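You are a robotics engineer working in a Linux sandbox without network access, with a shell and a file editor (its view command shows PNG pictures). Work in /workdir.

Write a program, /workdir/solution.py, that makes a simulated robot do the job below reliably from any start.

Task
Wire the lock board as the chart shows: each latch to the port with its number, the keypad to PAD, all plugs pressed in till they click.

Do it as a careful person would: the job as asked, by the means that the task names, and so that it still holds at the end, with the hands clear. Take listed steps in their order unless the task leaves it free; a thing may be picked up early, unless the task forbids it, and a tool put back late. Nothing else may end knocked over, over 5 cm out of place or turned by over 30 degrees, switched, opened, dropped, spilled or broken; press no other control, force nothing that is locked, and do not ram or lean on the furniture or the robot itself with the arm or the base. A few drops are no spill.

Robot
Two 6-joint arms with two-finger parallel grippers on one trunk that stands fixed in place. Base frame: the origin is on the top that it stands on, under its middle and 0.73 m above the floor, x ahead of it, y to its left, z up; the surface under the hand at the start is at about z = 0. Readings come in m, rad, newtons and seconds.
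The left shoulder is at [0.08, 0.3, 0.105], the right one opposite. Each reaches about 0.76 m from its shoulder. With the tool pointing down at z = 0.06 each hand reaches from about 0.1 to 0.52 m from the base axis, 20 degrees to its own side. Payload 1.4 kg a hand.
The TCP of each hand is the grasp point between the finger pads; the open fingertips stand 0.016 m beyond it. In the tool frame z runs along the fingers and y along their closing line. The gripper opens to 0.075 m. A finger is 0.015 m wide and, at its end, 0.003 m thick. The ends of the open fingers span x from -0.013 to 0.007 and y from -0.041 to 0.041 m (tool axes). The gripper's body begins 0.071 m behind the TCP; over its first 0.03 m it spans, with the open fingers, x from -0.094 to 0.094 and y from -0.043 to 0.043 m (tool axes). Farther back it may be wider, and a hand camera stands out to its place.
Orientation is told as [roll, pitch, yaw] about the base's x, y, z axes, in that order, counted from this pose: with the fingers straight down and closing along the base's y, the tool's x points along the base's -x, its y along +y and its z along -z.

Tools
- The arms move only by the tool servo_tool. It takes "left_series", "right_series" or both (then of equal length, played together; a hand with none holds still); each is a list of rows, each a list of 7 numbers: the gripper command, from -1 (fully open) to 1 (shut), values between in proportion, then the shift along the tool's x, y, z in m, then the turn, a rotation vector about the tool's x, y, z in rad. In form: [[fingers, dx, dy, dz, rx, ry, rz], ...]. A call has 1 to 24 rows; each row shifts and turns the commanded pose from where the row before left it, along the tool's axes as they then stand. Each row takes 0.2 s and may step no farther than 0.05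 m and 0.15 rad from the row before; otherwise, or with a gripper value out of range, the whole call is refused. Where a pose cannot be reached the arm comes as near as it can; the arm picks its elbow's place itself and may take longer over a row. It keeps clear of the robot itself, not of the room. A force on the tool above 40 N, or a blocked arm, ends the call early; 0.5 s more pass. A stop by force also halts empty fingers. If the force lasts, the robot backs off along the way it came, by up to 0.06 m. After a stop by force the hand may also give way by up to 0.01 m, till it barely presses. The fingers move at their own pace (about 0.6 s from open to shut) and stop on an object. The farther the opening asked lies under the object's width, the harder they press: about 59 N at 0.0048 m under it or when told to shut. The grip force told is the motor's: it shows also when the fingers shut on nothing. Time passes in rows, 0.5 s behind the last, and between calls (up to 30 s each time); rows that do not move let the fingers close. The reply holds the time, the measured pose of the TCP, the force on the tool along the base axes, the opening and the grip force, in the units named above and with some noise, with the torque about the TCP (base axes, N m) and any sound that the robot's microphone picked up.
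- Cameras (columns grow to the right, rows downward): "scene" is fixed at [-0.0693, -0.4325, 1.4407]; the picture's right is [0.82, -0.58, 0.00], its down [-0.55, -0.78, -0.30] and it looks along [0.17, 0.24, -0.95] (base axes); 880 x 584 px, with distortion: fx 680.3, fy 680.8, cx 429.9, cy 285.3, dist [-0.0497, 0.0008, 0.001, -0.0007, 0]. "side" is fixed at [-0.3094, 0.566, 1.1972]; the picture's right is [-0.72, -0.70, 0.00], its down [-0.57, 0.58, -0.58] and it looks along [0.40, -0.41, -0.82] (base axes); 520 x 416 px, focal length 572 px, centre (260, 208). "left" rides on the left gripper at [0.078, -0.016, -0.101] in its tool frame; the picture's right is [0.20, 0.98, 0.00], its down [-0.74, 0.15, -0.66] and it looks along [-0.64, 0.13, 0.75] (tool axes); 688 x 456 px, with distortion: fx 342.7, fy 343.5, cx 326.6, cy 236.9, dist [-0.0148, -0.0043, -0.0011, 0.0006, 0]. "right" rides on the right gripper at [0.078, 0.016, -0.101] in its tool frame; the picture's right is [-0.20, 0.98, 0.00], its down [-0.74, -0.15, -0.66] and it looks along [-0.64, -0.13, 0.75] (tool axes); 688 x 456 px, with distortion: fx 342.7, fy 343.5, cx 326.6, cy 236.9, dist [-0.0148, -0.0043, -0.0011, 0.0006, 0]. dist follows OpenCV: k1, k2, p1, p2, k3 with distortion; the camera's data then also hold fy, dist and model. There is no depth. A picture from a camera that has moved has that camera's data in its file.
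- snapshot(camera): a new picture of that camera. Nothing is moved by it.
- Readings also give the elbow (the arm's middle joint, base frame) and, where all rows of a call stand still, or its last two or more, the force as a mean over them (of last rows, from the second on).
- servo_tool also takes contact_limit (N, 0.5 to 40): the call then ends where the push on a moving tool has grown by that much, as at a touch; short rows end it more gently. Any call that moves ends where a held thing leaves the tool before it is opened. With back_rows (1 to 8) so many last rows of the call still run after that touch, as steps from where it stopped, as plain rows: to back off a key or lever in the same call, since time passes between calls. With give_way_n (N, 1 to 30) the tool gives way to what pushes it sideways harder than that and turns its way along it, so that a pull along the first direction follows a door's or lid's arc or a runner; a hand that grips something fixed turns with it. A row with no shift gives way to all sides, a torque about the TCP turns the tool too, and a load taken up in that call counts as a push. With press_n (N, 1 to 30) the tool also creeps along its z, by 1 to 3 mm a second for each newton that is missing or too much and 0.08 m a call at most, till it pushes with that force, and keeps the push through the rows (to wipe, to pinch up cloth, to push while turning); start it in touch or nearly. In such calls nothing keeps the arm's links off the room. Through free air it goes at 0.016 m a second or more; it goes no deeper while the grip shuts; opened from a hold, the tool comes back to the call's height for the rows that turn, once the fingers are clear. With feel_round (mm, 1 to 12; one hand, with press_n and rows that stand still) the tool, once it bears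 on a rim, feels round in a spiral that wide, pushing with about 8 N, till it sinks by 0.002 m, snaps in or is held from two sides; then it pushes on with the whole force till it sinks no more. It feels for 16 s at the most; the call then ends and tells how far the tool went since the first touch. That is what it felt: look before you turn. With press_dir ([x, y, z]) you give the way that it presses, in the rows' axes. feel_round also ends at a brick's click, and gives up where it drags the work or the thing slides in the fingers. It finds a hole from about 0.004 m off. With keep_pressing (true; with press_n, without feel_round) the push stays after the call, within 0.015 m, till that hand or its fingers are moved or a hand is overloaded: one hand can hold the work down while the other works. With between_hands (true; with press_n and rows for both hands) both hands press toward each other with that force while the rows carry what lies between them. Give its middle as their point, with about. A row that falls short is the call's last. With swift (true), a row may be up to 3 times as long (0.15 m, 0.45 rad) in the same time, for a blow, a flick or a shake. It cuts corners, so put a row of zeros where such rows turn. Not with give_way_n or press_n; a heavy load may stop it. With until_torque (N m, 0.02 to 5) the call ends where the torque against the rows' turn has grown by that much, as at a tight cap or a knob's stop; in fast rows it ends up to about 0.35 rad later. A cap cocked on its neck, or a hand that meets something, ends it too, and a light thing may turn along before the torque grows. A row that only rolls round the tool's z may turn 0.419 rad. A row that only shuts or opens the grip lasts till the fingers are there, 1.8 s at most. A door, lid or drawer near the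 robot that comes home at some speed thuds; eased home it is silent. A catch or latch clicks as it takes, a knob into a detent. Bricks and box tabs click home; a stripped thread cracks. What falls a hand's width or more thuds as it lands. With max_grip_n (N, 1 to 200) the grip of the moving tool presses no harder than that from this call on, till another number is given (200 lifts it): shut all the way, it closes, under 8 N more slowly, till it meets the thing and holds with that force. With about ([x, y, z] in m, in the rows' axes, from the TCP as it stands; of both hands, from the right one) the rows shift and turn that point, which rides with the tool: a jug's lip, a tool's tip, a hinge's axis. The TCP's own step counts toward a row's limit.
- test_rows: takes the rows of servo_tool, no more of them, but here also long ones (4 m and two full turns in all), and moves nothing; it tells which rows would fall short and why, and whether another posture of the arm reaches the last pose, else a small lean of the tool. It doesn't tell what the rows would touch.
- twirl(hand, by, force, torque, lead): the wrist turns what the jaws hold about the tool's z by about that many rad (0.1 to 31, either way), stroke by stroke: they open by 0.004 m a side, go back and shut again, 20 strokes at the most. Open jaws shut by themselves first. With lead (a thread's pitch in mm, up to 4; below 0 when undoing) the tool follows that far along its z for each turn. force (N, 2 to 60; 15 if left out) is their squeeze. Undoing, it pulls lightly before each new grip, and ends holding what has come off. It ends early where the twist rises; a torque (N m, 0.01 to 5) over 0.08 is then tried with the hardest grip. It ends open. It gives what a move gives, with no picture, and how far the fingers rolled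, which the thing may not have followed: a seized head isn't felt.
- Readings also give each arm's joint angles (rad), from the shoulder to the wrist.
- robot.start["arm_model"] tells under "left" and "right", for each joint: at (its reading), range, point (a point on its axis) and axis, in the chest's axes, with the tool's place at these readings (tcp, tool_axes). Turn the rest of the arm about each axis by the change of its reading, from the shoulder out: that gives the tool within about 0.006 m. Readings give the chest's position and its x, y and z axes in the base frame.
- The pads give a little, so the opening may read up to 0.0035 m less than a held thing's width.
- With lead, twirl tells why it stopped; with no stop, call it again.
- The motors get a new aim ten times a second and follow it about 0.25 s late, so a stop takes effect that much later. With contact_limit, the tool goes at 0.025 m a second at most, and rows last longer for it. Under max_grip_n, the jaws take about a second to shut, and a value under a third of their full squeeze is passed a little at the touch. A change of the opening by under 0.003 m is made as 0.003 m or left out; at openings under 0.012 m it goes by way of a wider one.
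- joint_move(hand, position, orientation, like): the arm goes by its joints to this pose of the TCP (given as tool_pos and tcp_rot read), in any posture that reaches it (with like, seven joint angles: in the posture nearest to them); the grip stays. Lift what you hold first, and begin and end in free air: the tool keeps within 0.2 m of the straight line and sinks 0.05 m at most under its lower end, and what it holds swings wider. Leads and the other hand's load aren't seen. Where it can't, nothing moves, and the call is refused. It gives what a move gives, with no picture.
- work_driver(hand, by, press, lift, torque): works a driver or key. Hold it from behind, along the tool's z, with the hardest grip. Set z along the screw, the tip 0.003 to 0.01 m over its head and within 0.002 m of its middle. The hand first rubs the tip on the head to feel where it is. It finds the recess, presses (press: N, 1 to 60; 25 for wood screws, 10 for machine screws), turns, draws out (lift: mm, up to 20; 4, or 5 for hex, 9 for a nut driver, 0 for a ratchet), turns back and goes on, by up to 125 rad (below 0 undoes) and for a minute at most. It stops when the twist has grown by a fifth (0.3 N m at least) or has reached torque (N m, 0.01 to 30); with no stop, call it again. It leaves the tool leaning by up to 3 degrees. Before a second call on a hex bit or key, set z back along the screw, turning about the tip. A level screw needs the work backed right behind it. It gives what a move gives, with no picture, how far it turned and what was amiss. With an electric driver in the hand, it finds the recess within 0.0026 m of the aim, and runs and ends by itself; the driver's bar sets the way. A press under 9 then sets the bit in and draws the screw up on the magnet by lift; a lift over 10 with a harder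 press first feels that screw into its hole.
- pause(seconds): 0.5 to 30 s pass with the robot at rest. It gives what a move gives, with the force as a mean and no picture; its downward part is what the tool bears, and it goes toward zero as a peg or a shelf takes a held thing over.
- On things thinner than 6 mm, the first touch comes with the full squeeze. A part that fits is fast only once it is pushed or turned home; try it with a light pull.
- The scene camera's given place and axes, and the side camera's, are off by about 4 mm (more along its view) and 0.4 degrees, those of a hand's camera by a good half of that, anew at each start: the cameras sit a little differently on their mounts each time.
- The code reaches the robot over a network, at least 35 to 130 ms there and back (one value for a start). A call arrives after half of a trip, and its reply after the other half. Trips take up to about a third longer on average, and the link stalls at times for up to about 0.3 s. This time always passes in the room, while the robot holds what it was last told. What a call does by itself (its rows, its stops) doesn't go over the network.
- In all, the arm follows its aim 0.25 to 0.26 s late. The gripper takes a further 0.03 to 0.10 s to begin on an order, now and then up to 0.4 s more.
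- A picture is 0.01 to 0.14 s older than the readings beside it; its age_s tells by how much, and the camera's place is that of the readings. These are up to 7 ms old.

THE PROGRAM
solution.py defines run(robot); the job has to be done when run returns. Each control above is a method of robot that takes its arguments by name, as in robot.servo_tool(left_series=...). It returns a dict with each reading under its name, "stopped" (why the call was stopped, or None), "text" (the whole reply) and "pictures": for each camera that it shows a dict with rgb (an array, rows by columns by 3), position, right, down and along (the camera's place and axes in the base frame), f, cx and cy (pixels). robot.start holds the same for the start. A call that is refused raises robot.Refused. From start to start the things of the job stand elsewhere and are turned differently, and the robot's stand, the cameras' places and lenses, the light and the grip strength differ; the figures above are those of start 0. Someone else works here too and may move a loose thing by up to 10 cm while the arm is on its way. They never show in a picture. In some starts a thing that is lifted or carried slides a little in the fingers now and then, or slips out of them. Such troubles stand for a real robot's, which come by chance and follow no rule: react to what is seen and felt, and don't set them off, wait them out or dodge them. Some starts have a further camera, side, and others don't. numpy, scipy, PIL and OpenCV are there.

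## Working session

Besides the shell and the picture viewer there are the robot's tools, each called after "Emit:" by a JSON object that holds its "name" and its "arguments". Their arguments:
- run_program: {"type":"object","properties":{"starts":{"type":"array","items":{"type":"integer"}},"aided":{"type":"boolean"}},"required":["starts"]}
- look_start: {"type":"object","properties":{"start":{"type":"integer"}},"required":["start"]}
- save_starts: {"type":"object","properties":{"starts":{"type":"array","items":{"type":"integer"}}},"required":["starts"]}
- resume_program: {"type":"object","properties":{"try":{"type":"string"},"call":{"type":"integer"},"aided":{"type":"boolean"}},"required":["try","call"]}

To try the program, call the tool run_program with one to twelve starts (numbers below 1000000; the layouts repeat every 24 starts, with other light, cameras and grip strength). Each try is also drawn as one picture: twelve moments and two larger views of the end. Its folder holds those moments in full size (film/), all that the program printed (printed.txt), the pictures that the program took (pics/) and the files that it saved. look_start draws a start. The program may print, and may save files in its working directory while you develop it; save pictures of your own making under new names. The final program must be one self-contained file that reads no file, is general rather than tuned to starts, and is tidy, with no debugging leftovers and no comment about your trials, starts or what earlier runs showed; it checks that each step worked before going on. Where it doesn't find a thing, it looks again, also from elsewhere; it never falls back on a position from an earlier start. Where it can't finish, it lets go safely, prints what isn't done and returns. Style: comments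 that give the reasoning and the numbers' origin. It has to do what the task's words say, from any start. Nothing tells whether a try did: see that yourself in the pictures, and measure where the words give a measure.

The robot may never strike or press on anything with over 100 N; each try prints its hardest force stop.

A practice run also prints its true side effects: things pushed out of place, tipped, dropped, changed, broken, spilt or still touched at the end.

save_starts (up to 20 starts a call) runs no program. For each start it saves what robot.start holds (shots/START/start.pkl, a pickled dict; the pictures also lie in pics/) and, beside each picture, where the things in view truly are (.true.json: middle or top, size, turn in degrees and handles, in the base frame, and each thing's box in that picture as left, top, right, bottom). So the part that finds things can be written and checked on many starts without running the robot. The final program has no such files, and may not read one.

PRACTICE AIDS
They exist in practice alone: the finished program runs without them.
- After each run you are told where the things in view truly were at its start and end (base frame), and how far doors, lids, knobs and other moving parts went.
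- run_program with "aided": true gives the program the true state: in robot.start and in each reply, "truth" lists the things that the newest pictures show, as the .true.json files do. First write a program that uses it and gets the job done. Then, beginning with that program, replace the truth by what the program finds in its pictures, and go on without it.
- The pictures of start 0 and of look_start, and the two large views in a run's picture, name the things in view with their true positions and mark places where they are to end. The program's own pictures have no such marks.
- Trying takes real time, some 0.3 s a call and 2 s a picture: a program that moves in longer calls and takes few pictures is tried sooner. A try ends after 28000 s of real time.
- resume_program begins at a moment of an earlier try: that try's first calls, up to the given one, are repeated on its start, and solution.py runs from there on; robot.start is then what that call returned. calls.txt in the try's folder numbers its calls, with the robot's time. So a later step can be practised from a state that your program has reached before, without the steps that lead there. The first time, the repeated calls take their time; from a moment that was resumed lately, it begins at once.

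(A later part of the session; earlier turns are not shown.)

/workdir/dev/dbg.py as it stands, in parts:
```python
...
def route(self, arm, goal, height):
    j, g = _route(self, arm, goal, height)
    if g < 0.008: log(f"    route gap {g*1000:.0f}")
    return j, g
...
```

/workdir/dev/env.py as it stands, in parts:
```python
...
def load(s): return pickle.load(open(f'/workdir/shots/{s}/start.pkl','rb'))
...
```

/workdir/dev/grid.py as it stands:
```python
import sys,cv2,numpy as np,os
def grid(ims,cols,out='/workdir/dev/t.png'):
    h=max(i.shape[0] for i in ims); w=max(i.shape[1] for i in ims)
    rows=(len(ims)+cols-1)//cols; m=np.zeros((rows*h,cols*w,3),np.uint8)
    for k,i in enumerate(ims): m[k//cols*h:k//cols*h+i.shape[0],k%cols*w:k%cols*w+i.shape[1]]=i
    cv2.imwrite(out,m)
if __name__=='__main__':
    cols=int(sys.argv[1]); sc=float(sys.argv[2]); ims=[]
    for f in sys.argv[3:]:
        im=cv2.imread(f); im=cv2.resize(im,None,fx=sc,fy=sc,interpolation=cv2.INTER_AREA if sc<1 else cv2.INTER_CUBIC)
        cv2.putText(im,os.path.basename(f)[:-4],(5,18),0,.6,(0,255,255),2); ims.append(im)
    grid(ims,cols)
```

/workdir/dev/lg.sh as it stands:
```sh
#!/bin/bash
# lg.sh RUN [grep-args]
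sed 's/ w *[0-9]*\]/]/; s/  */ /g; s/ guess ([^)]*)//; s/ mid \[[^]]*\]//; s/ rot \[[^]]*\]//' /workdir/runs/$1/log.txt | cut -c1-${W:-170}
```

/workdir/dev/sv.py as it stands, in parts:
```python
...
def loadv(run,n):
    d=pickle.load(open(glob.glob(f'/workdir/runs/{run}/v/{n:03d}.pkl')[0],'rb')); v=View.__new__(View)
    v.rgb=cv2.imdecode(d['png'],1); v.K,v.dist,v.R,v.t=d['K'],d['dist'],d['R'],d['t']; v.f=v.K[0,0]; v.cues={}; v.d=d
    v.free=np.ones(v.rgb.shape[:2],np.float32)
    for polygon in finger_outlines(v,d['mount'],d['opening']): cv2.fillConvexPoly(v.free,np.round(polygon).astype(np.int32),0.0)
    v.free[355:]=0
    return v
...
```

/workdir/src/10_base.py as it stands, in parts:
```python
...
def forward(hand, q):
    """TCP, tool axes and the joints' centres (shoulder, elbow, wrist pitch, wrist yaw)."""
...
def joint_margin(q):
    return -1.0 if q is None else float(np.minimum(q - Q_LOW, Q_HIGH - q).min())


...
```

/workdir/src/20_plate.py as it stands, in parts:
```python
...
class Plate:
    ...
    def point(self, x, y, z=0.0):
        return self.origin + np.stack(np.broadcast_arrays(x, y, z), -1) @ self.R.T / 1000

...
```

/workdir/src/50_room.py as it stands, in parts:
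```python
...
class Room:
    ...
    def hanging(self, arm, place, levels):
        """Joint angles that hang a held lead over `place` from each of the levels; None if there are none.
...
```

```bash
cd /workdir; cat src/33_cord.py; sed -n 1,140p src/30_plug.py
```

```text
# ---------------------------------------------------------------------------
# Cords in pictures
# ---------------------------------------------------------------------------

CORD_STEP = 0.006
CORD_STEPS = range(46, 54)          # a cord measures 0.3 m from sleeve to sleeve


def cord_end(plug):
    return plug.place + SHAPE[plug.kind].sleeve[:, 2].min() * plug.nose


def cord_misfit(view, kind, plate):
    """What speaks against a cord at given points: 0 on its colour, 3 well off it, 0.6 if they are hidden."""
    # Over the green board a thin cord is washed out, but still a ridge of its hue.
    level = np.log(view.balanced() + 7)
    hue = level[..., 0 if kind == "red" else 2] - level[..., 1]
    ridge = (hue > 0.08) & (cv2.morphologyEx(hue, cv2.MORPH_TOPHAT, np.ones((9, 9))) > 0.35)
    off = cv2.distanceTransform(np.uint8(~ridge & (view.colour(kind) < -0.5)), cv2.DIST_L2, 5)
    high = np.minimum(cv2.GaussianBlur(off, (0, 0), 0.8) ** 2 / 4, 3) - 0.6
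    high *= cv2.erode(view.free, np.ones((5, 5)))
    low = high.copy()
    for x, y, a, b in (BOARD_BOX, KEYPAD_BOX, *LATCH_BOX.values()):
        top = view.project(plate.point(x + a * CORNERS[:, 0], y + b * CORNERS[:, 1]))
        cv2.fillConvexPoly(low, np.round(hull(top)).astype(np.int32), 0.0)
    return lambda points: 0.6 + np.where(points[..., 2] < TOP, view.sample(low, points), view.sample(high, points))


def trace_cord(views, plate, plug, ends):
    """Follow the cord from `plug` through space by a beam search over its bends.

    Gives the likeliest of the plugs `ends` (or None), the cord's points and its misfit a step.
    """
    bends = np.vstack([np.zeros((1, 2))] + [ring(size, 0)[::skip, :2] for size, skip in ((0.13, 2), (0.3, 1), (0.5, 2))])
    paths, ways, costs = cord_end(plug)[None, None], -plug.nose[None], np.zeros(1)
    misfits, best = [cord_misfit(view, plug.kind, plate) for view in views], (np.inf, None, None)
    doubts = [0.6 * any(are_mates(end, other) for other in ends) for end in ends]
    for step in range(1, CORD_STEPS.stop):
        across = np.cross(ways, np.eye(3)[np.abs(ways).argmin(1)])
        across /= np.linalg.norm(across, axis=1, keepdims=True)
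        ways = ways[:, None] + bends @ np.stack([across, np.cross(ways, across)], 1)
        ways /= np.linalg.norm(ways, axis=2, keepdims=True)
        points = paths[:, -1:] + CORD_STEP * ways
        costs = costs[:, None] + (bends ** 2).sum(1) / 0.1 + (np.minimum(points[..., 2] + 0.002, 0) / 0.003) ** 2
        costs += sum(misfit(points) for misfit in misfits) * 2 / len(views)
        # Of paths that end alike only the best is kept, so that the beam stays broad.
        order = np.argsort(costs, axis=None)[:12000]
        cells = np.round(np.dstack([points / 0.003, ways / 0.4]).reshape(-1, 6)[order]) @ 997.0 ** np.arange(-1, 5)
        i, j = np.unravel_index(order[np.sort(np.unique(cells, return_index=True)[1])[:1500]], costs.shape)
        paths, ways, costs = np.hstack([paths[i], points[i, j, None]]), ways[i, j], costs[i, j]
        for end, doubt in zip(ends, doubts) if step in CORD_STEPS else ():
            total = costs + ((paths[:, -1] - cord_end(end)) ** 2).sum(1) / 0.004 ** 2 + 10 * (1 - ways @ end.nose)
            best = min(best, (total.min() / step + doubt, end, paths[total.argmin()]), key=first)
    if best[0] > costs[0] / step + 0.8:
        best = costs[0] / step, None, paths[0, :np.mean(CORD_STEPS, dtype=int)]
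    return best[1], best[2], best[0]
# ---------------------------------------------------------------------------
# Plugs in pictures
# ---------------------------------------------------------------------------
# A pose is a pair (axes, place). A plug's own axes: z toward its nose, y across its wider side,
# origin in the middle of its body.

CORNERS = np.array([[a, b, c] for a in (-1, 1) for b in (-1, 1) for c in (-1, 1)], float)


def ring(radius, z):
    a = np.arange(12) * np.pi / 6
    return np.c_[radius * np.cos(a), radius * np.sin(a), np.full(12, z)]


class PlugShape:
    """Body, strain relief, the cord's first bit and the nose as convex parts; sizes in mm."""

    def __init__(self, half, rounding, sleeve, nose):
        self.half, rounding, sleeve, nose = (np.array(v) / 1000 for v in (half, rounding, sleeve, nose))
        end = self.half[2]
        self.tip = end + nose[2]
        bulges = [b / norm(b) for b in (CORNERS[1:] + 1)]
        self.body = np.vstack([CORNERS * (self.half - rounding * (1 - b)) for b in bulges])
        self.sleeve = np.vstack([ring(sleeve[0], -end), ring(sleeve[1], -end - sleeve[3])])
        self.cord = np.vstack([ring(sleeve[2], -end - sleeve[3]), ring(sleeve[2], -end - sleeve[3] - 0.005)])
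        self.nose = CORNERS * [nose[0], nose[1], nose[2] / 2] + [0, 0, end + nose[2] / 2]


SHAPE = {"red": PlugShape((7.0, 7.5, 13.0), 1.7, (4.3, 2.5, 1.75, 9.4), (2.4, 2.4, 9)),
         "blue": PlugShape((7.0, 7.5, 13.0), 1.7, (4.3, 2.5, 1.75, 9.4), (4, 6, 12))}
# Blur and glare let a plug's colour end this many pixels inside its outline, give or take.
SHRINK = 0.35, 0.2


def lying(x, y, yaw, z):
    """Pose of a plug that lies flat with its nose toward the heading `yaw`."""
    nose = heading(yaw)
    return np.array([UP, np.cross(nose, UP), nose]).T, np.array([x, y, z])


def placed(points, pose):
    return points @ pose[0].T + pose[1]


def outline_of(view, points, pose):
    return hull(view.project(placed(points, pose)))


def outline_points(view, shape, pose):
    """The plug's own points that draw its coloured outline, one a pixel, and their normals."""
    parts = shape.body, shape.sleeve, shape.cord
    pixels = [view.project(placed(part, pose)) for part in parts]
    order = [cv2.convexHull(p.astype(np.float32), returnPoints=False)[:, 0] for p in pixels]
    nose = outline_of(view, shape.nose, pose)
    points, normals = [], []
    for k, part in enumerate(parts):
        corners = pixels[k][order[k]]
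        edge = np.roll(corners, -1, 0) - corners
        length = np.linalg.norm(edge, axis=1) + 1e-9
        s = np.arange(0, min(length.sum(), 400))
        i = np.searchsorted(np.cumsum(length), s)
        share = ((s - np.cumsum(length)[i]) / length[i] + 1)[:, None]
        at, normal = corners[i] + share * edge[i], np.c_[edge[i, 1], -edge[i, 0]] / length[i, None]
        keep = np.min([outside(pixels[j][order[j]], at + 1.5 * normal) for j in range(3) if j != k], 0) > 0.4
        keep &= np.min([outside(pixels[j][order[j]], at) for j in range(3) if j != k], 0) > 0.4
        # Near the nose its face may or may not show, and the cord goes on beyond its first bit.
        point = part[order[k]][i] * (1 - share) + part[np.roll(order[k], -1)][i] * share
        keep &= point[:, 2] > shape.cord[:, 2].min() + 1e-4
        if pose[0][:, 2] @ (view.t - pose[1]) > shape.half[2]:
            keep &= outside(nose, at) > 1.5
        points.append(point[keep])
        normals.append(normal[keep])
    return np.vstack(points), np.vstack(normals)


def colour_edges(view, kind, pixels, normals, reach):
    """How far along the normals the colour ends, within `reach`, and where it clearly does."""
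    steps = np.arange(-reach - 2.5, reach + 2.6, 0.5)
    at = (pixels[:, None] + normals[:, None] * steps[:, None]).astype(np.float32)
    rgb = cv2.remap(view.balanced(), at, None, cv2.INTER_LINEAR, borderMode=cv2.BORDER_REPLICATE)
    smooth = (rgb[:, :-2] + rgb[:, 1:-1] + rgb[:, 2:]) / 3
    inner, outer = smooth[:, :-8], smooth[:, 8:]
    share = colour_share(inner, kind)
    ends = (colour_share(outer, kind) < 0.2) & ((share > 0.3) | (share > 0.08) & (outer.sum(2) > 2 * inner.sum(2)))
    level = np.log(rgb + 8)
    steep = np.linalg.norm(level[:, 3:-7] - level[:, 7:-3], axis=2) * ends
    n, i = np.arange(len(pixels)), steep.argmax(1)
    inner, outer = inner[n, i], outer[n, i]
    # The area under the blurred step tells where a sharp one would stand; blur mixes light,
    # which is the grey level to the power 2.2.
    contrast = inner ** 2.2 - outer ** 2.2
    across = rgb[n[:, None], i[:, None] + np.arange(1, 10)] ** 2.2 - outer[:, None] ** 2.2
    area = np.clip((across * contrast[:, None]).sum(2) / ((contrast ** 2).sum(1)[:, None] + 1), -0.2, 1.2).sum(1)
    offset = steps[i + 1] - 0.25 + 0.5 * area
    return offset, (steep[n, i] > 0.12) & (np.linalg.norm(inner - outer, axis=1) > 10) & (np.abs(offset) < reach + 0.5)


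def plug_edges(view, kind, pose, reach):
    """Outline points, the pixels where they are seen and their normals; and how many were sought."""
    points, normals = outline_points(view, SHAPE[kind], pose)
    pixels = view.project(placed(points, pose))
    free = view.free_at(pixels) & view.free_at(pixels - 2 * normals)
    if not free.any():
        return points[:0], pixels[:0], normals[:0], 0
    points, pixels, normals = points[free], pixels[free], normals[free]
    offset, found = colour_edges(view, kind, pixels, normals, reach)
    return points[found], (pixels + normals * offset[:, None])[found], normals[found], len(points)


def fit_plug(view, kind, pose_of, x0, spread, start=None, also=lambda pose: []):
    """Fit pose_of(x) to the plug's outline; `also` adds misfits in units of their noise.

    Also gives the share of the outline that agrees.
    """
    x = np.r_[x0 if start is None else start, SHRINK[0]]
    for reach in (4, 2.5, 1.5):
        points, pixels, normals, sought = plug_edges(view, kind, pose_of(x[:-1]), reach)
        if len(points) < 12:
            return x[:-1], 0.0

        def off_edges(x):
            return ((view.project(placed(points, pose_of(x[:-1]))) - pixels) * normals).sum(1) - x[-1]

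        # Neighbouring points err alike, so it takes nine of them to make one measurement.
        scale = 0.3 * reach
        x = robust_fit(lambda x: np.r_[off_edges(x), np.repeat(also(pose_of(x[:-1])), 9) * scale],
                       np.r_[x0, SHRINK[0]], np.r_[spread, SHRINK[1]] / 3, scale, x, 3)
    return x[:-1], np.exp(-0.5 * (off_edges(x) / 0.7) ** 2).sum() / sought


def cover(view, kind, axes, places):
    """For many poses at once: coloured less uncoloured area under the plug, in square pixels."""
    half, mask = SHAPE[kind].half, view.colour(kind)
    to_camera = np.einsum("nij,ni->nj", axes, view.t - places)
    far = np.linalg.norm(to_camera, axis=1, keepdims=True)
    to_camera /= far
    grid = np.array([[1, a, b] for a in (-0.75, -0.25, 0.25, 0.75) for b in (-0.75, -0.25, 0.25, 0.75)])
    points, areas = [], []
    for k in range(3):                          # the three faces that are turned to the camera
        points.append(np.roll(grid, k, 1) * half * np.where(np.arange(3) == k, np.sign(to_camera), 1)[:, None])
```

```bash
cd /workdir; f(){ W=170 dev/lg.sh $1 | awk -v a=$2 -v b=$3 '{n=$2+0; if ($1!="[") n=substr($1,2)+0; if (n>=a && n<=b) print}'; }; f 034_start3 174 188; echo; f 034_start3 403 416; echo; f 034_start16 135 144; echo; f 034_start16 441 457
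```

```text
[ 174 256.5] v54 left [ 19.9 -239.4 71.3] f-149 t-5 r-1 marks 19 d[ 0.7 2.1 -0.8] 
[ 174 256.5] held (x3.6 y-0.0 z9.2 a98 n) q0.81 open 13.0/58.5 tip [ -1.2 -252.4 63. ] 
[ 174 256.5] cp source [ 20.6 -239.2 8.1]
[ 174 256.5] TURN (x3.6 y-0.0 z9.2 a98 n) -> 25 at [ -4. -132. 18.] way [-0.3 -0.9 0. ] tilts [-46.3 -20. ]
[ 176 259.6] v55 left [ 1.2 -116.6 61. ] f-110 t-46 r0 marks 13 d[1. 1.5 0.7] 
[ 176 259.6] held (x3.7 y-0.1 z9.0 a98 n) q0.72 open 13.0/58.9 tip [ -3.3 -129.4 38.5] 
[ 179 263.6] bear [-1.4 -3.8 0. ] aim [ -6.3 -138.2 14.5] got [ -13.1 -141. 13.3] F [-3.3 6.6 -1.2]
[ 180 263.6] v56 left [ -6.9 -127.1 35.8] f-110 t-46 r1 marks 8 d[1. 1.5 0.1] 
[ 180 263.6] held (x0.6 y0.4 z10.7 a107 n) q0.54 open 13.9/4.9 tip [ -11.8 -137.9 17.2] 
[ 180 263.6] held (x0.7 y0.4 z10.7 a108 n) q0.53 open 13.9/4.9 tip [ -11.9 -138.2 17.6] 
[ 185 269.8] bear [-2.5 -6.9 0. ] aim [ -5.8 -137. 14.9] got [ -13.2 -142. 13.6] F [-1.5 6.1 -1. ]
[ 186 269.8] v57 left [ -7.5 -128.9 32.1] f-111 t-46 r1 marks 3 d[ 0.9 2.2 -0.1] 
[ 186 269.8] held (x-2.2 y0.0 z9.7 a117 n) q0.53 open 13.9/5.6 tip [ -12. -140.3 19.8] 
[ 186 269.8] held (x-1.7 y-0.0 z8.9 a118 n) q0.59 open 13.9/5.6 tip [ -12.3 -141.3 20.2] 
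[ 188 272.5] RECOVER <run_path>.Setback: the plug can't be pushed in as it is held

[ 403 577.9] v122 left [-170.3 -142.6 92.4] f164 t4 r0 marks 17 d[ 0.6 -1.3 -1.2] 
[ 403 577.9] held (x2.9 y-0.1 z11.1 a89 n) q0.75 open 13.0/58.8 tip [-195. -135.6 82.6] 
[ 403 577.9] cp source [-177.9 -141.8 23.7]
[ 403 577.9] TURN (x2.9 y-0.1 z11.1 a89 n) -> 25 at [ -80.5 -202. 18. ] way [0. 1. 0.] tilts [-36.9 -20. ]
[ 405 582.4] v123 left [ -80.9 -220.4 62.6] f90 t-37 r-0 marks 0 d[0. 0. 0.] 
[ 405 582.4] held (x2.9 y-0.1 z11.3 a87 n) q0.86 open 12.8/59.1 tip [ -81.2 -208.1 37.7] 
[ 410 587.9] bear [0. 4. 0.] aim [ -80.5 -195.3 13.9] got [ -81.4 -193.5 11.1] F [-3.5 -0.7 -3.5]
[ 411 587.9] v124 left [ -82.3 -208.1 35.6] f90 t-36 r-0 marks 6 d[-1.2 -1.6 -0. ] 
[ 411 587.9] held (x0.2 y-0.0 z13.4 a67 n) q0.70 open 13.9/4.4 tip [ -82.5 -204.4 5.8] 
[ 412 589.6] bear [0. 3.8 0. ] aim [ -80.5 -194.4 12.9] got [ -82.9 -196.7 9.6] F [-2.2 -0.2 -1.7]
[ 413 589.6] v125 left [ -82.3 -204.6 39. ] f90 t-29 r-0 marks 6 d[ 0.3 -0.9 0.2] 
[ 413 589.6] held (x-2.1 y-0.2 z14.0 a50 n) q0.79 open 13.9/5.1 tip [ -82.8 -205.6 7.2] 
[ 414 591.2] bear [0. 4. 0.] aim [ -80.5 -194. 11.8] got [ -82.7 -193.7 10.5] F [-2.4 -0.6 -2.1]
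[ 415 591.2] v126 left [ -82.1 -197.2 42.2] f90 t-23 r-1 marks 8 d[ 0. -0.9 0. ] 
[ 415 591.2] held (x-7.2 y-0.2 z17.0 a39 n) q0.64 open 13.9/5.3 tip [ -82.6 -204.3 8.3] 
[ 416 594.0] !! servo_tool heard None stopped stopped in row 4 (left hand): the held thing left the tool; the commanded pose is now the measured one

[ 135 194.2] v46 right [ 26.3 -277.5 69.8] f-160 t5 r3 marks 5 d[ 1.5 1.2 -0.6] 
[ 135 194.2] held (x3.8 y-0.1 z9.5 a86) q0.95 open 14.0/58.3 tip [ 1.1 -286.4 60.9] 
[ 135 194.2] cp source [ 15.8 -277.9 8.4]
[ 135 194.2] TURN (x3.8 y-0.1 z9.5 a86) -> 25 at [ -4. -132. 18.] way [ 0. -1. 0.] tilts [-33.6 -20. ]
[ 137 198.0] v47 right [ -5.5 -111.2 62.3] f-90 t-33 r0 marks 12 d[-0.8 -0.5 0.2] 
[ 137 198.0] held (x3.8 y-0.1 z9.8 a84) q0.85 open 14.0/58.4 tip [ -5.6 -126.1 38.3] 
[ 140 202.2] bear [ 0. -4. 0.] aim [ -4. -138.5 14.5] got [ -3.7 -140.9 9.9] F [-3.1 2. -1.8]
[ 141 202.2] v48 right [ -4.5 -123.1 34.2] f-90 t-33 r0 marks 9 d[-1. 2.6 0.4] 
[ 141 202.2] held (x0.3 y-0.5 z14.1 a67) q0.84 open 14.9/5.3 tip [ -4.2 -128.2 4. ] 
[ 142 203.9] bear [ 0. -4.2 0. ] aim [ -4. -139.8 12.6] got [ -4.3 -140.4 10.4] F [-2.3 1.4 -3.8]
[ 143 203.9] v49 right [ -4.2 -131.8 40.1] f-90 t-28 r0 marks 8 d[0.6 0.9 0.1] 
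[ 143 203.9] held (x-3.2 y-0.3 z17.1 a47) q0.87 open 14.9/5.3 tip [ -3.9 -128.3 5.7] 
[ 144 206.0] !! servo_tool heard None stopped stopped in row 4 (right hand): the held thing left the tool; the commanded pose is now the measured one

[ 441 669.0] v142 left [ 45.2 257.1 65.5] f154 t-4 r-1 marks 4 d[ 0.6 -0.4 -0.8] 
[ 441 669.0] held (x0.1 y0.1 z9.5 a94) q0.95 open 13.9/57.4 tip [ 26. 266.4 56.1] 
[ 441 669.0] cp source [ 46.3 257. 7.5]
[ 441 669.0] TURN (x0.1 y0.1 z9.5 a94) -> 25 at [ -4. 132. 18.] way [0. 1. 0.] tilts [-42.1 -20. ]
[ 443 672.7] v143 left [ -7.3 112.1 57.1] f90 t-42 r-0 marks 6 d[0.5 0.4 0.1] 
[ 443 672.7] held (x-0.2 y0.1 z9.9 a92) q0.81 open 13.9/58.2 tip [ -7.3 122.1 35.8] 
[ 448 678.2] bear [0. 4. 0.] aim [ -4. 137.8 13.5] got [ -4.4 137.1 10.1] F [ 1.7 -4.1 -2.5]
[ 449 678.2] v144 left [ -5.2 123.9 30.7] f90 t-41 r-0 marks 6 d[-0.8 -2.8 -0.5] 
[ 449 678.2] held (x-1.5 y0.0 z8.3 a108) q0.58 open 14.9/5.6 tip [ -5.2 137.4 16.7] 
[ 449 678.2] held (x-0.8 y-0.2 z7.1 a109) q0.60 open 14.9/5.6 tip [ -5.4 138.9 17.5] 
[ 454 684.2] bear [0. 8.3 0. ] aim [ -4. 135.6 16.4] got [ -3.8 143.9 11.5] F [ 2.2 -3.7 -1.9]
[ 455 684.2] v145 left [ -3.3 127.5 25.1] f91 t-42 r-0 marks 4 d[-0. -1.4 0.4] 
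[ 455 684.2] held (x-1.4 y0.1 z6.9 a84) q0.28 open 14.9/5.3 tip [ -3.6 136.6 4.6] 
[ 455 684.2] held (x-3.2 y-0.0 z2.1 a124) q0.58 open 14.9/5.3 tip [ -3.7 145.5 22.6] 
[ 457 686.9] RECOVER <run_path>.Setback: the plug can't be pushed in as it is held
```

```bash
cd /workdir/dev; cat sv.py; python3 sv.py 034_start16 143 144 145 47 48 49
```

```text
# show saved views: sv.py RUN n n n [crop]
from env import *
def loadv(run,n):
    d=pickle.load(open(glob.glob(f'/workdir/runs/{run}/v/{n:03d}.pkl')[0],'rb')); v=View.__new__(View)
    v.rgb=cv2.imdecode(d['png'],1); v.K,v.dist,v.R,v.t=d['K'],d['dist'],d['R'],d['t']; v.f=v.K[0,0]; v.cues={}; v.d=d
    v.free=np.ones(v.rgb.shape[:2],np.float32)
    for polygon in finger_outlines(v,d['mount'],d['opening']): cv2.fillConvexPoly(v.free,np.round(polygon).astype(np.int32),0.0)
    v.free[355:]=0
    return v
def crop(v,k=2.5):
    im=cv2.resize(logshow(v.rgb)[120:310,250:420],None,fx=k,fy=k,interpolation=cv2.INTER_CUBIC); return im
if __name__=='__main__':
    run=sys.argv[1]; c='crop' in sys.argv; ims=[]
    for n in [int(a) for a in sys.argv[2:] if a!='crop']:
        v=loadv(run,n); im=crop(v) if c else v.rgb[:370,:,::-1].copy()
        cv2.putText(im,str(n),(5,20),0,.7,(0,255,255),2); ims.append(im)
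    grid(ims,4 if c else 2)
```

View /workdir/dev/t.png

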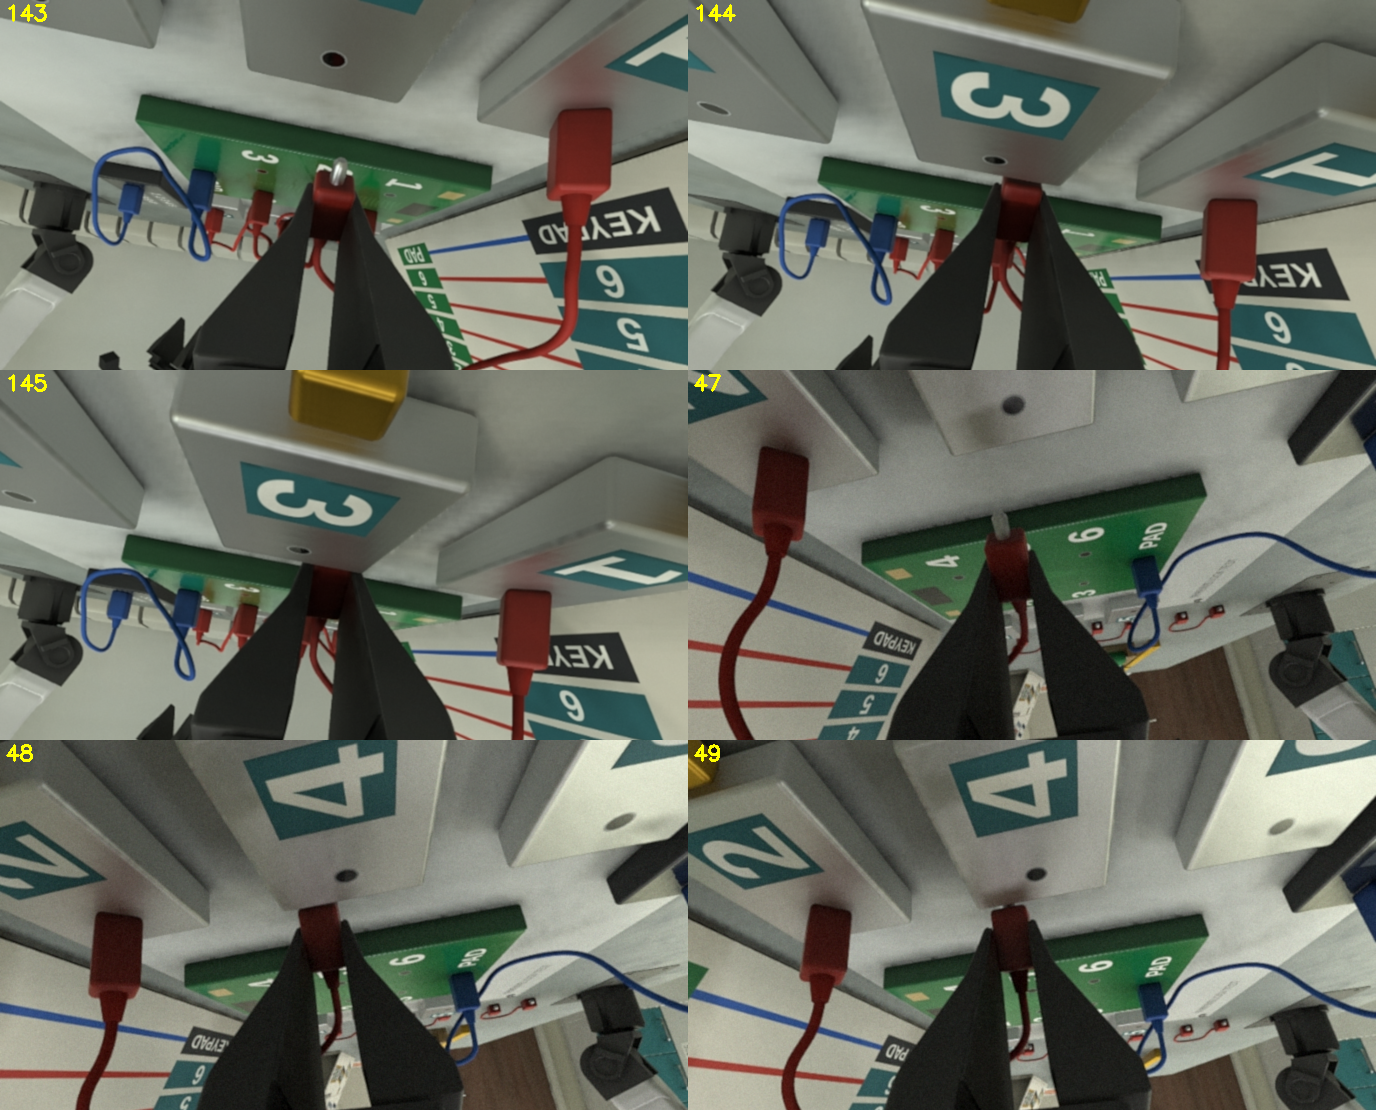

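```bash
cd /workdir; cat > dev/f.sh <<'E'
#!/bin/bash
# f.sh RUN from to
/workdir/dev/lg.sh $1 | awk -v a=$2 -v b=$3 '{n=$2+0; if ($1!="[") n=substr($1,2)+0; if (n>=a && n<=b) print}'
E
chmod +x dev/f.sh; dev/f.sh 034_start3 341 358 | grep -v "hang\|best of 1: [89]"; echo; dev/f.sh 034_start3 365 369 ; echo;  dev/f.sh 034_start16 338 345; grep -A2 "!! short" runs/034_start3/log.txt
```

```text
[ 341 475.8] === CONNECT red port 6 latch 6
[ 343 477.4] v104 right [ -75.8 -221.7 158.7] f-150 t-16 r-0 marks 18 d[-1.4 2.1 1.5] 
[ 343 477.4] plugs (0.3s) r[ 0.4 -241.5 9.7] hd-116 tl89 y0.0 q0.83; r[175.6 -39.6 8.8] hd-148 tl90 y1.0 q0.52; r[192.5 -29.1 8. ] hd34 tl90 y0.0 q0.40
[ 345 480.4] v105 right [ -34.1 -318.8 169.4] f-90 t-30 r0 marks 19 d[-0.9 2.3 2.6] 
[ 345 480.4] plugs (0.3s) r[ -1.8 -244.5 14.3] hd-95 tl57 y0.0 q0.88; r[ 72.7 103.9 16. ] hd-139 tl57 y0.5 q0.49; r[-79.3 32.4 11. ] hd57 tl87 y0.9 q0.43
[ 345 480.4] trace r[ -1.8 -244.5 14.3] hd-95 tl57 y0.0 q0.88 steps 50 misfit 0.36 last [ -2.4 -226.6 25.3] zmax 131
[ 345 480.4] best of 1: 7.6 r[ -1.8 -244.5 14.3] hd-95 tl57 y0.0 q0.88 left [ -1.2 -236.5 21.2] f84 t-42 r2
[ 349 493.1] v106 left [ 2. -199.8 60.9] f85 t-42 r2 marks 0 d[0. 0. 0.] 
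[ 349 493.1] plugs (0.4s) 
[ 349 493.1] RECOVER <run_path>.Setback: the plug is no longer where it was
[ 352 496.8] === CONNECT red port 6 latch 6
[ 354 500.1] v107 left [ -45.2 -203.5 162.8] f30 t15 r-0 marks 8 d[-1.3 0.4 -0.9] 
[ 354 500.1] plugs (0.2s) r[ -62.1 -255.1 18.3] hd-90 tl48 y0.4 q0.95; r[-131.1 -155. 8.1] hd-140 tl90 y0.0 q0.44
[ 356 501.7] v108 left [ -70.5 -220.6 153.4] f30 t30 r0 marks 9 d[-0.2 0.1 -1.3] 
[ 356 501.7] plugs (0.1s) r[ -70.1 -254.3 8.2] hd-70 tl89 y0.0 q0.85
[ 356 501.7] trace None steps 48 misfit 0.67 last [ -56.8 -211.6 330.1] zmax 330
[ 358 507.0] v109 left [-150.5 -144.7 290.8] f150 t-30 r0 marks 9 d[-1.2 -0.4 -0.6] 
[ 358 507.0] plugs (1.2s) r[ 182.9 -179.1 13. ] hd156 tl108 y0.9 q0.85; r[ 108.4 -200.9 14.2] hd19 tl118 y0.8 q0.58; r[ 142.8 -201.5 10. ] hd0 tl93 y1.0 q0.49; r[ 39.6 -2
[ 358 507.0] trace None steps 48 misfit 0.88 last [-226.8 -118. 289.2] zmax 289
[ 358 507.0] trace None steps 48 misfit 0.88 last [-226.8 -118. 289.2] zmax 289
[ 358 507.0] trace None steps 48 misfit 0.88 last [-226.8 -118. 289.2] zmax 289
[ 358 507.0] trace None steps 48 misfit 0.88 last [-226.8 -118. 289.2] zmax 289
[ 358 507.0] best of 0: inf
[ 358 507.0] LAYOUT latch 6 port 6
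[ 358 507.0] best of 1: 1.4 r[ -98. -150. 31.] hd0 tl0 y0.0 q1.00 left [ -99. -146.4 39.9] f105 t-15 r0
[ 358 507.0] best of 1: 10.2 r[-240. -50. 9.] hd145 tl90 y0.0 q1.00 left [-233.4 -54.7 20.1] f145 t25 r0
[ 358 507.0] best of 1: 10.0 r[-160. -310. 9.] hd-111 tl90 y0.0 q1.00 left [-156.9 -302. 16.6] f69 t-25 r-0

[ 365 531.1] !! servo_tool heard pop stopped None
[ 365 531.1] bear [ 0. 0. 10.] aim [ -98. -150. 21.] got [ -85.6 -160.2 42.2] F [ 0.7 0.2 -1.5]
[ 367 532.0] v112 left [-103.7 -136.6 91.6] f105 t-15 r0 marks 14 d[-1.1 -1. -1. ] 
[ 367 532.0] held (x-0.9 y-0.1 z7.3 a14 n) q0.85 open 13.0/58.7 tip [-102.9 -139.7 62.8] 
[ 368 535.5] !! short approached as far as the arm can: row 12 (row 12: the arm can't take that pose from this posture; short by 0.024 m and 0.087 rad)
[ 369 536.4] RECOVER <run_path>.Setback: the left arm was stopped: out of reach

[ 338 518.0] v109 left [-195.5 -55.7 248.5] f90 t-30 r-0 marks 10 d[ 0.1 1.9 -1.7] 
[ 338 518.0] plugs (0.3s) r[-157.9 -227.4 12.9] hd176 tl111 y0.1 q0.75
[ 338 518.0] trace r[-157.5 -231.7 9.1] hd-149 tl90 y1.0 q0.87 steps 49 misfit 0.51 last [-140.6 -220.6 9.9] zmax 88
[ 338 518.0] best of 1: 12.5 r[-157.5 -231.7 9.1] hd-149 tl90 y1.0 q0.87 left [-155.6 -227. 21.9] f-149 t5 r-13
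[ 340 524.7] v110 left [-159. -214.8 78.3] f-148 t5 r-14 marks 11 d[-0.3 1.1 -0.9] 
[ 340 524.7] track r[-157.1 -231.7 9.6] hd-150 tl88 y1.0 q0.82 
[ 340 524.7] grasp 11.4 [-155.7 -227.2 22.6] f-136 t5 r-10 (x3.0 y0.0 z13.5 a85) 0.032
[ 342 526.6] v111 left [-162.9 -224.8 35.5] f-136 t5 r-9 marks 0 d[0. 0. 0.] 
[ 342 526.6] track r[-159.8 -233.4 9.9] hd-148 tl86 y1.0 q0.84 
[ 345 529.8] RECOVER <run_path>.Setback: the left arm does not reach
[ 368  535.5 w 945]    !! short  approached as far as the arm can: row 12 (row 12: the arm can't take that pose from this posture; short by 0.024 m and 0.087 rad)
[ 369  536.4 w 947]   RECOVER <run_path>.Setback: the left arm was stopped: out of reach
[ 375  544.4 w 957] === CONNECT red latch 6 None
```

```bash
cd /workdir/dev; python3 sv.py 034_start16 169 170 171 172 173 174
```

```text
(no output)
```

View /workdir/dev/t.png

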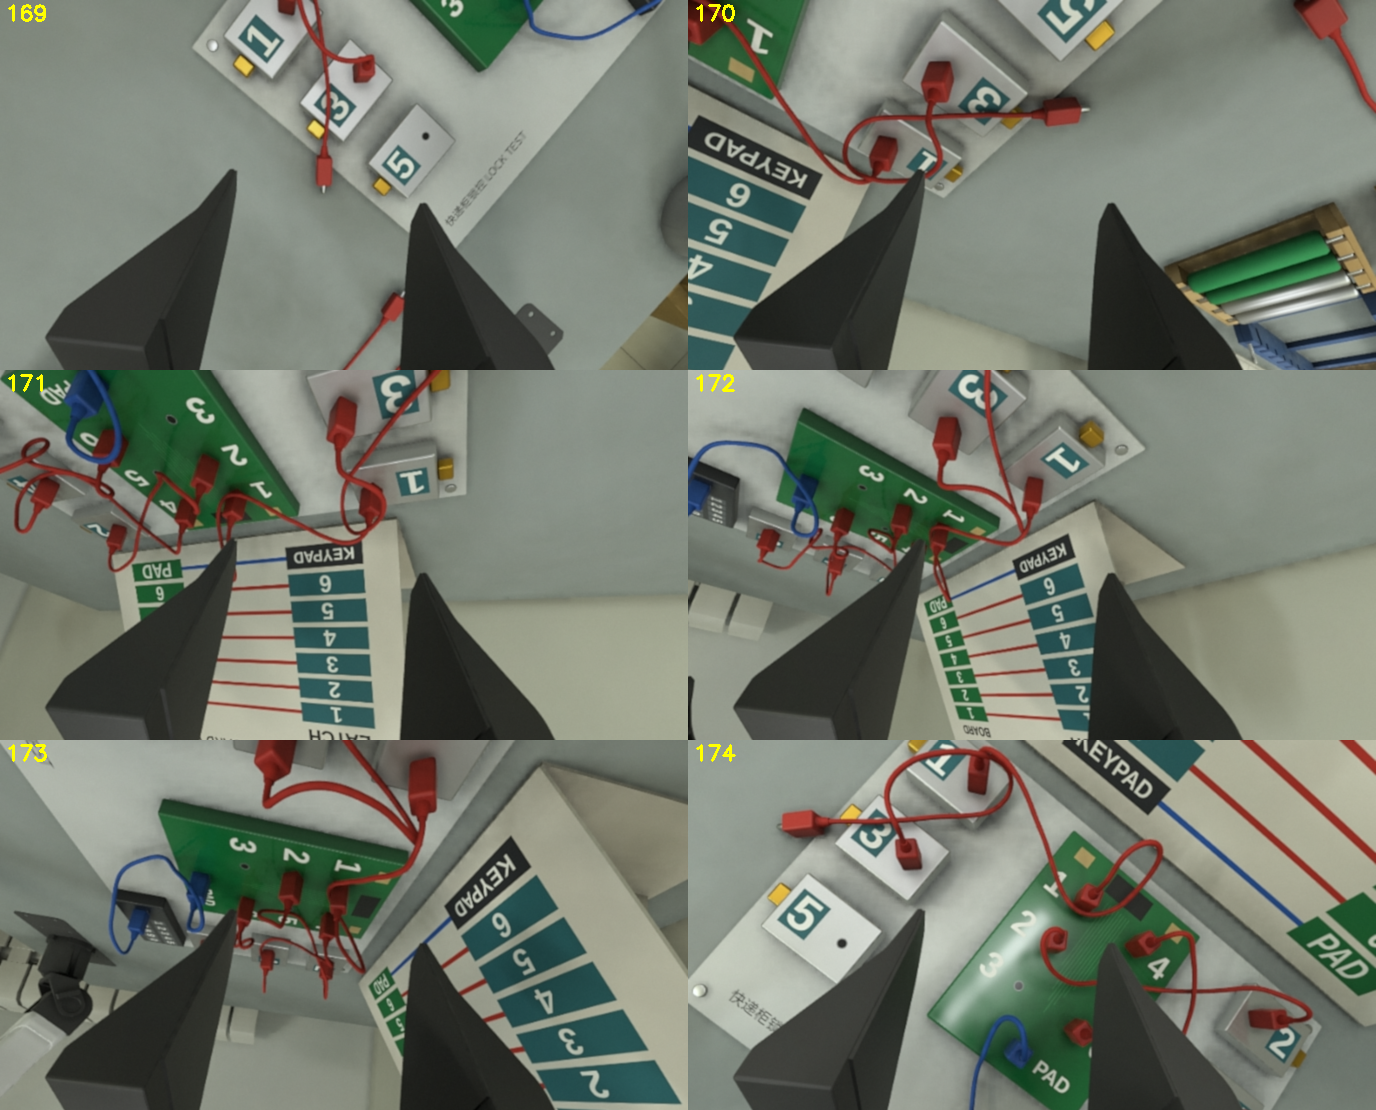

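```bash
cd /workdir/dev; python3 sv.py 034_start3 104 105 106 107 108 109
```

```text
(no output)
```

View /workdir/dev/t.png

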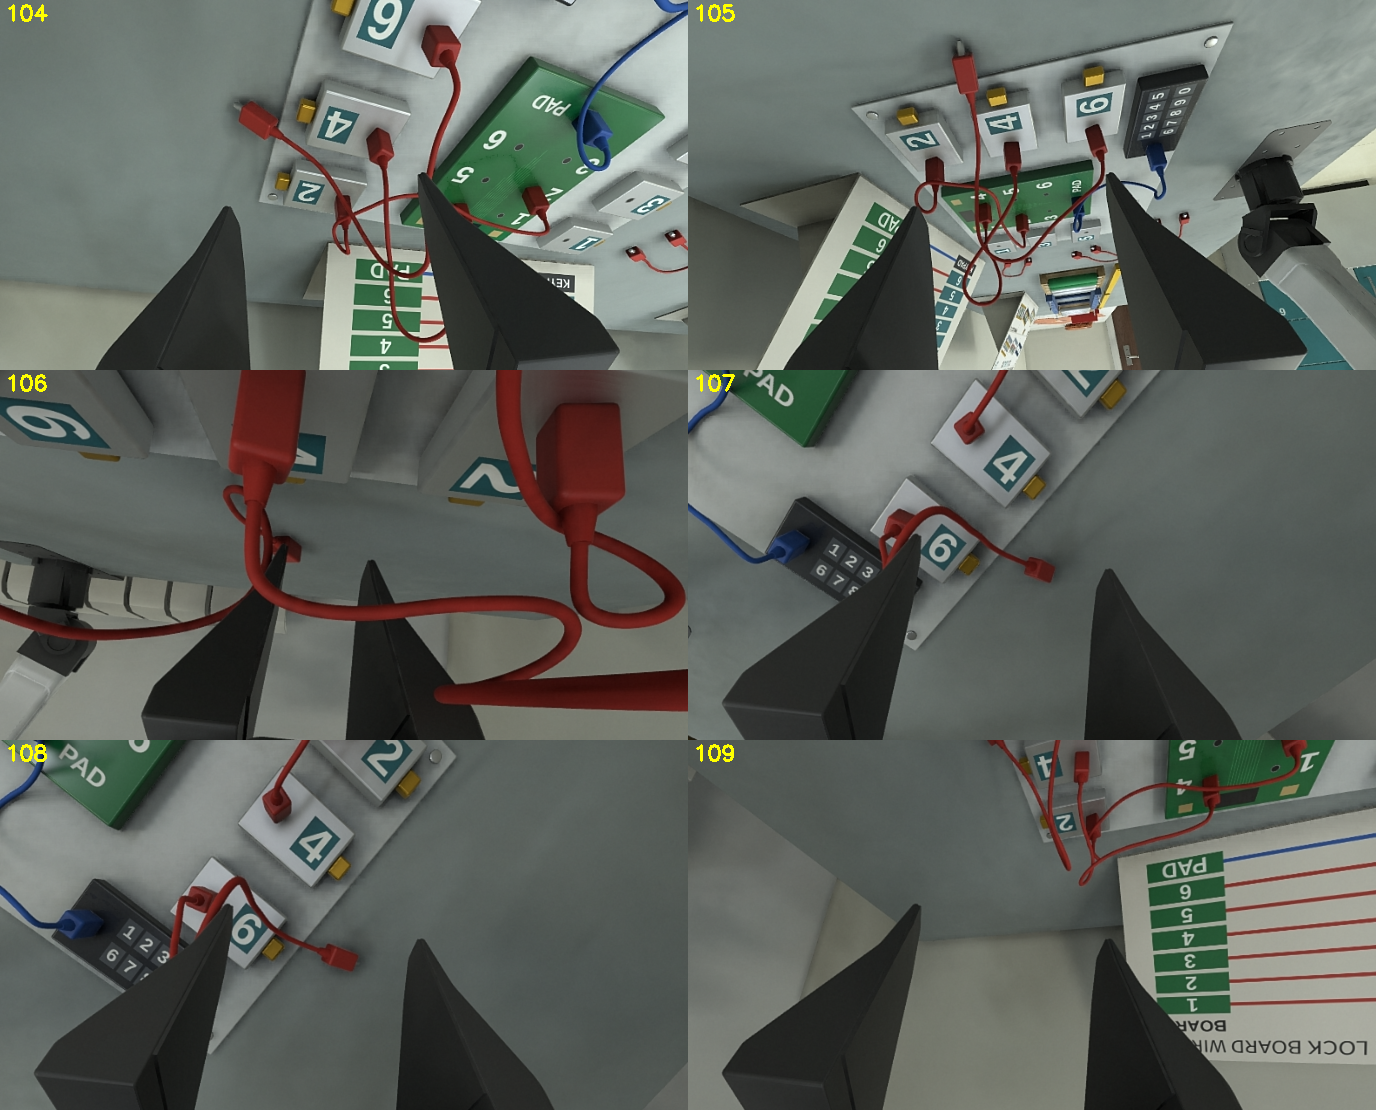

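```bash
cd /workdir/dev; cat env.py; cat > cp.py <<'E'
from sv import *
def restore(path):
    data, calls, n = pickle.load(open('/workdir/runs/'+path, "rb")); made = {}
    def live(o):
        if isinstance(o, tuple) and len(o) == 4 and isinstance(o[0], str) and o[0] == "OBJ":
            if o[2] not in made:
                cls = globals()[o[1]]; made[o[2]] = cls.__new__(cls); made[o[2]].__dict__.update(live(o[3]))
            return made[o[2]]
        if isinstance(o, dict): return {k: live(v) for k, v in o.items()}
        if isinstance(o, list): return [live(v) for v in o]
        return o
    return live(data)
def at_view(job, run, n):
    v=loadv(run,n); a=job.arms[v.d['hand']]; a.q=v.d['q']; a.command=v.d['command']; a.error=v.d['error']; a.opening=v.d['opening']; return a,v
E
cat > t1.py <<'E'
from cp import *
np.set_printoptions(precision=2,suppress=True,linewidth=200)
job=restore('034_start3/cp0352.pkl'); arm,v=at_view(job,'034_start3',112)
room=job.room
for x,y in ((-260,-230),(-260,-170),(-260,-110),(-200,-10)):
    j=room.hanging(arm,room.plate.point(x,y,-16),(0.39,0.32,0.25))
    r,g=room.route(arm,j[0],0.39)
    print(x,y,g,len(r)); 
    for k,q in enumerate(r):
        if 9<=k<=13 or k==len(r)-1: print('  ',k+1,q,forward('left',q)[0]*1000,round(joint_margin(q),2))
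E
python3 t1.py
```

```text
import glob,json,pickle,time,sys
for _f in sorted(glob.glob('/workdir/src/[0-8]*.py')): exec(compile(open(_f).read(),_f,'exec'))
np.set_printoptions(precision=4,suppress=True,linewidth=200)
from grid import grid
def load(s): return pickle.load(open(f'/workdir/shots/{s}/start.pkl','rb'))
def loadview(f):
    c=json.load(open(f[:-4]+'.json')); c['rgb']=cv2.imread(f)[:,:,::-1].copy(); return View(c)
def drawplug(view,kind,pose,im,k=1,o=(0,0)):
    s=SHAPE[kind]
    for P,col in((s.body,(0,255,0)),(s.sleeve,(255,255,0)),(s.nose,(0,255,255))):
        cv2.polylines(im,[(((outline_of(view,P,pose)-o+.5)*k-.5)*8).astype(np.int32)],True,col,1,cv2.LINE_AA,3)
def loadkept(f):
    d=pickle.load(open(f,'rb')); v=View.__new__(View)
    v.rgb,v.K,v.dist,v.R,v.t=d['rgb'],d['K'],d['dist'],d['R'],d['t']; v.free=d['free'].astype(np.float32); v.f=v.K[0,0]; v.cues={}; v.extra=d['extra']
    return v
def logshow(rgb):
    g=np.log(rgb[...,::-1].astype(np.float32)+4)-np.log(4); return np.clip(g/np.log(55)*255,0,255).astype(np.uint8)
D=np.degrees; Rd=np.radians
def scatter(x,y,title='',lim=None,size=(420,300),cols=None):
    im=np.full((size[1],size[0],3),255,np.uint8)
    x0,x1,y0,y1=lim or (min(x),max(x),min(y),max(y))
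    P=lambda a,b:(int((a-x0)/(x1-x0)*size[0]),int((y1-b)/(y1-y0)*size[1]))
    st=lambda r:10**np.floor(np.log10(r/2.01))/2*(1 if r/10**np.floor(np.log10(r/2.01))<8 else 2)
    for a in np.arange(np.ceil(x0/st(x1-x0)),x1/st(x1-x0))*st(x1-x0): cv2.line(im,P(a,y0),P(a,y1),(150,)*3 if abs(a)<1e-9 else (225,)*3); cv2.putText(im,f'{a:g}',(P(a,0)[0]+1,size[1]-3),0,.35,(0,0,0))
    for b in np.arange(np.ceil(y0/st(y1-y0)),y1/st(y1-y0))*st(y1-y0): cv2.line(im,P(x0,b),P(x1,b),(150,)*3 if abs(b)<1e-9 else (225,)*3); cv2.putText(im,f'{b:g}',(2,P(0,b)[1]-2),0,.35,(0,0,0))
    for i,(a,b) in enumerate(zip(x,y)): cv2.circle(im,P(a,b),2,cols[i] if cols else (200,0,0),-1)
    cv2.putText(im,title,(40,15),0,.5,(0,0,200)); cv2.rectangle(im,(0,0),(size[0]-1,size[1]-1),(0,0,0)); return im
-260 -230 inf 20
   10 [ 0.9  -0.46  0.    1.64  1.07  1.47 -1.05] [251.3  91.9 323. ] 0.47
   11 [ 0.94 -0.53  0.    1.6   1.08  1.48 -1.11] [235.22  99.82 354.47] 0.45
   12 [ 0.97 -0.59  0.    1.58  1.09  1.49 -1.14] [222.94 110.72 375.49] 0.45
   13 [ 0.99 -0.62  0.    1.56  1.1   1.5  -1.17] [214.17 117.47 390.04] 0.44
   14 [ 1.05 -0.6   0.    1.5   1.12  1.51 -1.27] [206.85 109.59 405.76] 0.41
   20 [ 1.32 -0.23  0.    1.23  1.23  1.6  -1.69] [186.17  -3.62 402.91] 0.31
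-260 -170 inf 21
   10 [ 0.85 -0.45  0.    1.74  1.04  1.47 -0.99] [261.67  99.39 285.09] 0.5
   11 [ 0.89 -0.54  0.    1.71  1.05  1.48 -1.05] [246.34 106.56 316.88] 0.49
   12 [ 0.91 -0.6   0.    1.7   1.06  1.49 -1.08] [234.59 116.11 338.13] 0.48
   13 [ 0.93 -0.64  0.    1.68  1.06  1.5  -1.12] [225.93 122.45 352.81] 0.47
   14 [ 0.95 -0.71  0.    1.67  1.07  1.51 -1.15] [213.22 135.15 372.16] 0.47
   21 [ 1.28 -0.48  0.    1.44  1.18  1.63 -1.67] [188.48  58.88 403.48] 0.36
-260 -110 inf 22
   10 [ 0.85 -0.5   0.    1.78  1.04  1.5  -0.98] [258.36 113.41 283.85] 0.49
   11 [ 0.87 -0.55  0.    1.77  1.05  1.51 -1.02] [250.49 118.39 299.81] 0.49
   12 [ 0.89 -0.63  0.    1.75  1.06  1.52 -1.05] [238.85 128.47 321.  ] 0.48
   13 [ 0.9  -0.7   0.    1.74  1.06  1.53 -1.08] [226.5  140.38 340.93] 0.47
   14 [ 0.92 -0.75  0.    1.73  1.07  1.54 -1.11] [217.4  149.04 354.63] 0.47
   22 [ 1.24 -0.69  0.    1.56  1.19  1.71 -1.63] [191.31 124.66 403.81] 0.35
-200 -10 inf 19
   10 [ 0.63 -0.7   0.    1.74  1.09  1.56 -1.03] [260.94 197.4  334.24] 0.44
   11 [ 0.63 -0.77  0.    1.73  1.1   1.57 -1.06] [247.14 211.28 351.78] 0.43
   12 [ 0.63 -0.87  0.    1.72  1.11  1.59 -1.09] [226.71 229.9  371.7 ] 0.43
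   13 [ 0.63 -0.97  0.    1.71  1.12  1.6  -1.12] [204.45 249.71 388.58] 0.42
   14 [ 0.63 -1.12  0.    1.7   1.13  1.61 -1.14] [168.52 279.31 406.57] 0.41
   19 [ 0.61 -0.73  0.    1.54  1.27  1.81 -1.57] [251.33 266.03 403.37] 0.26
```

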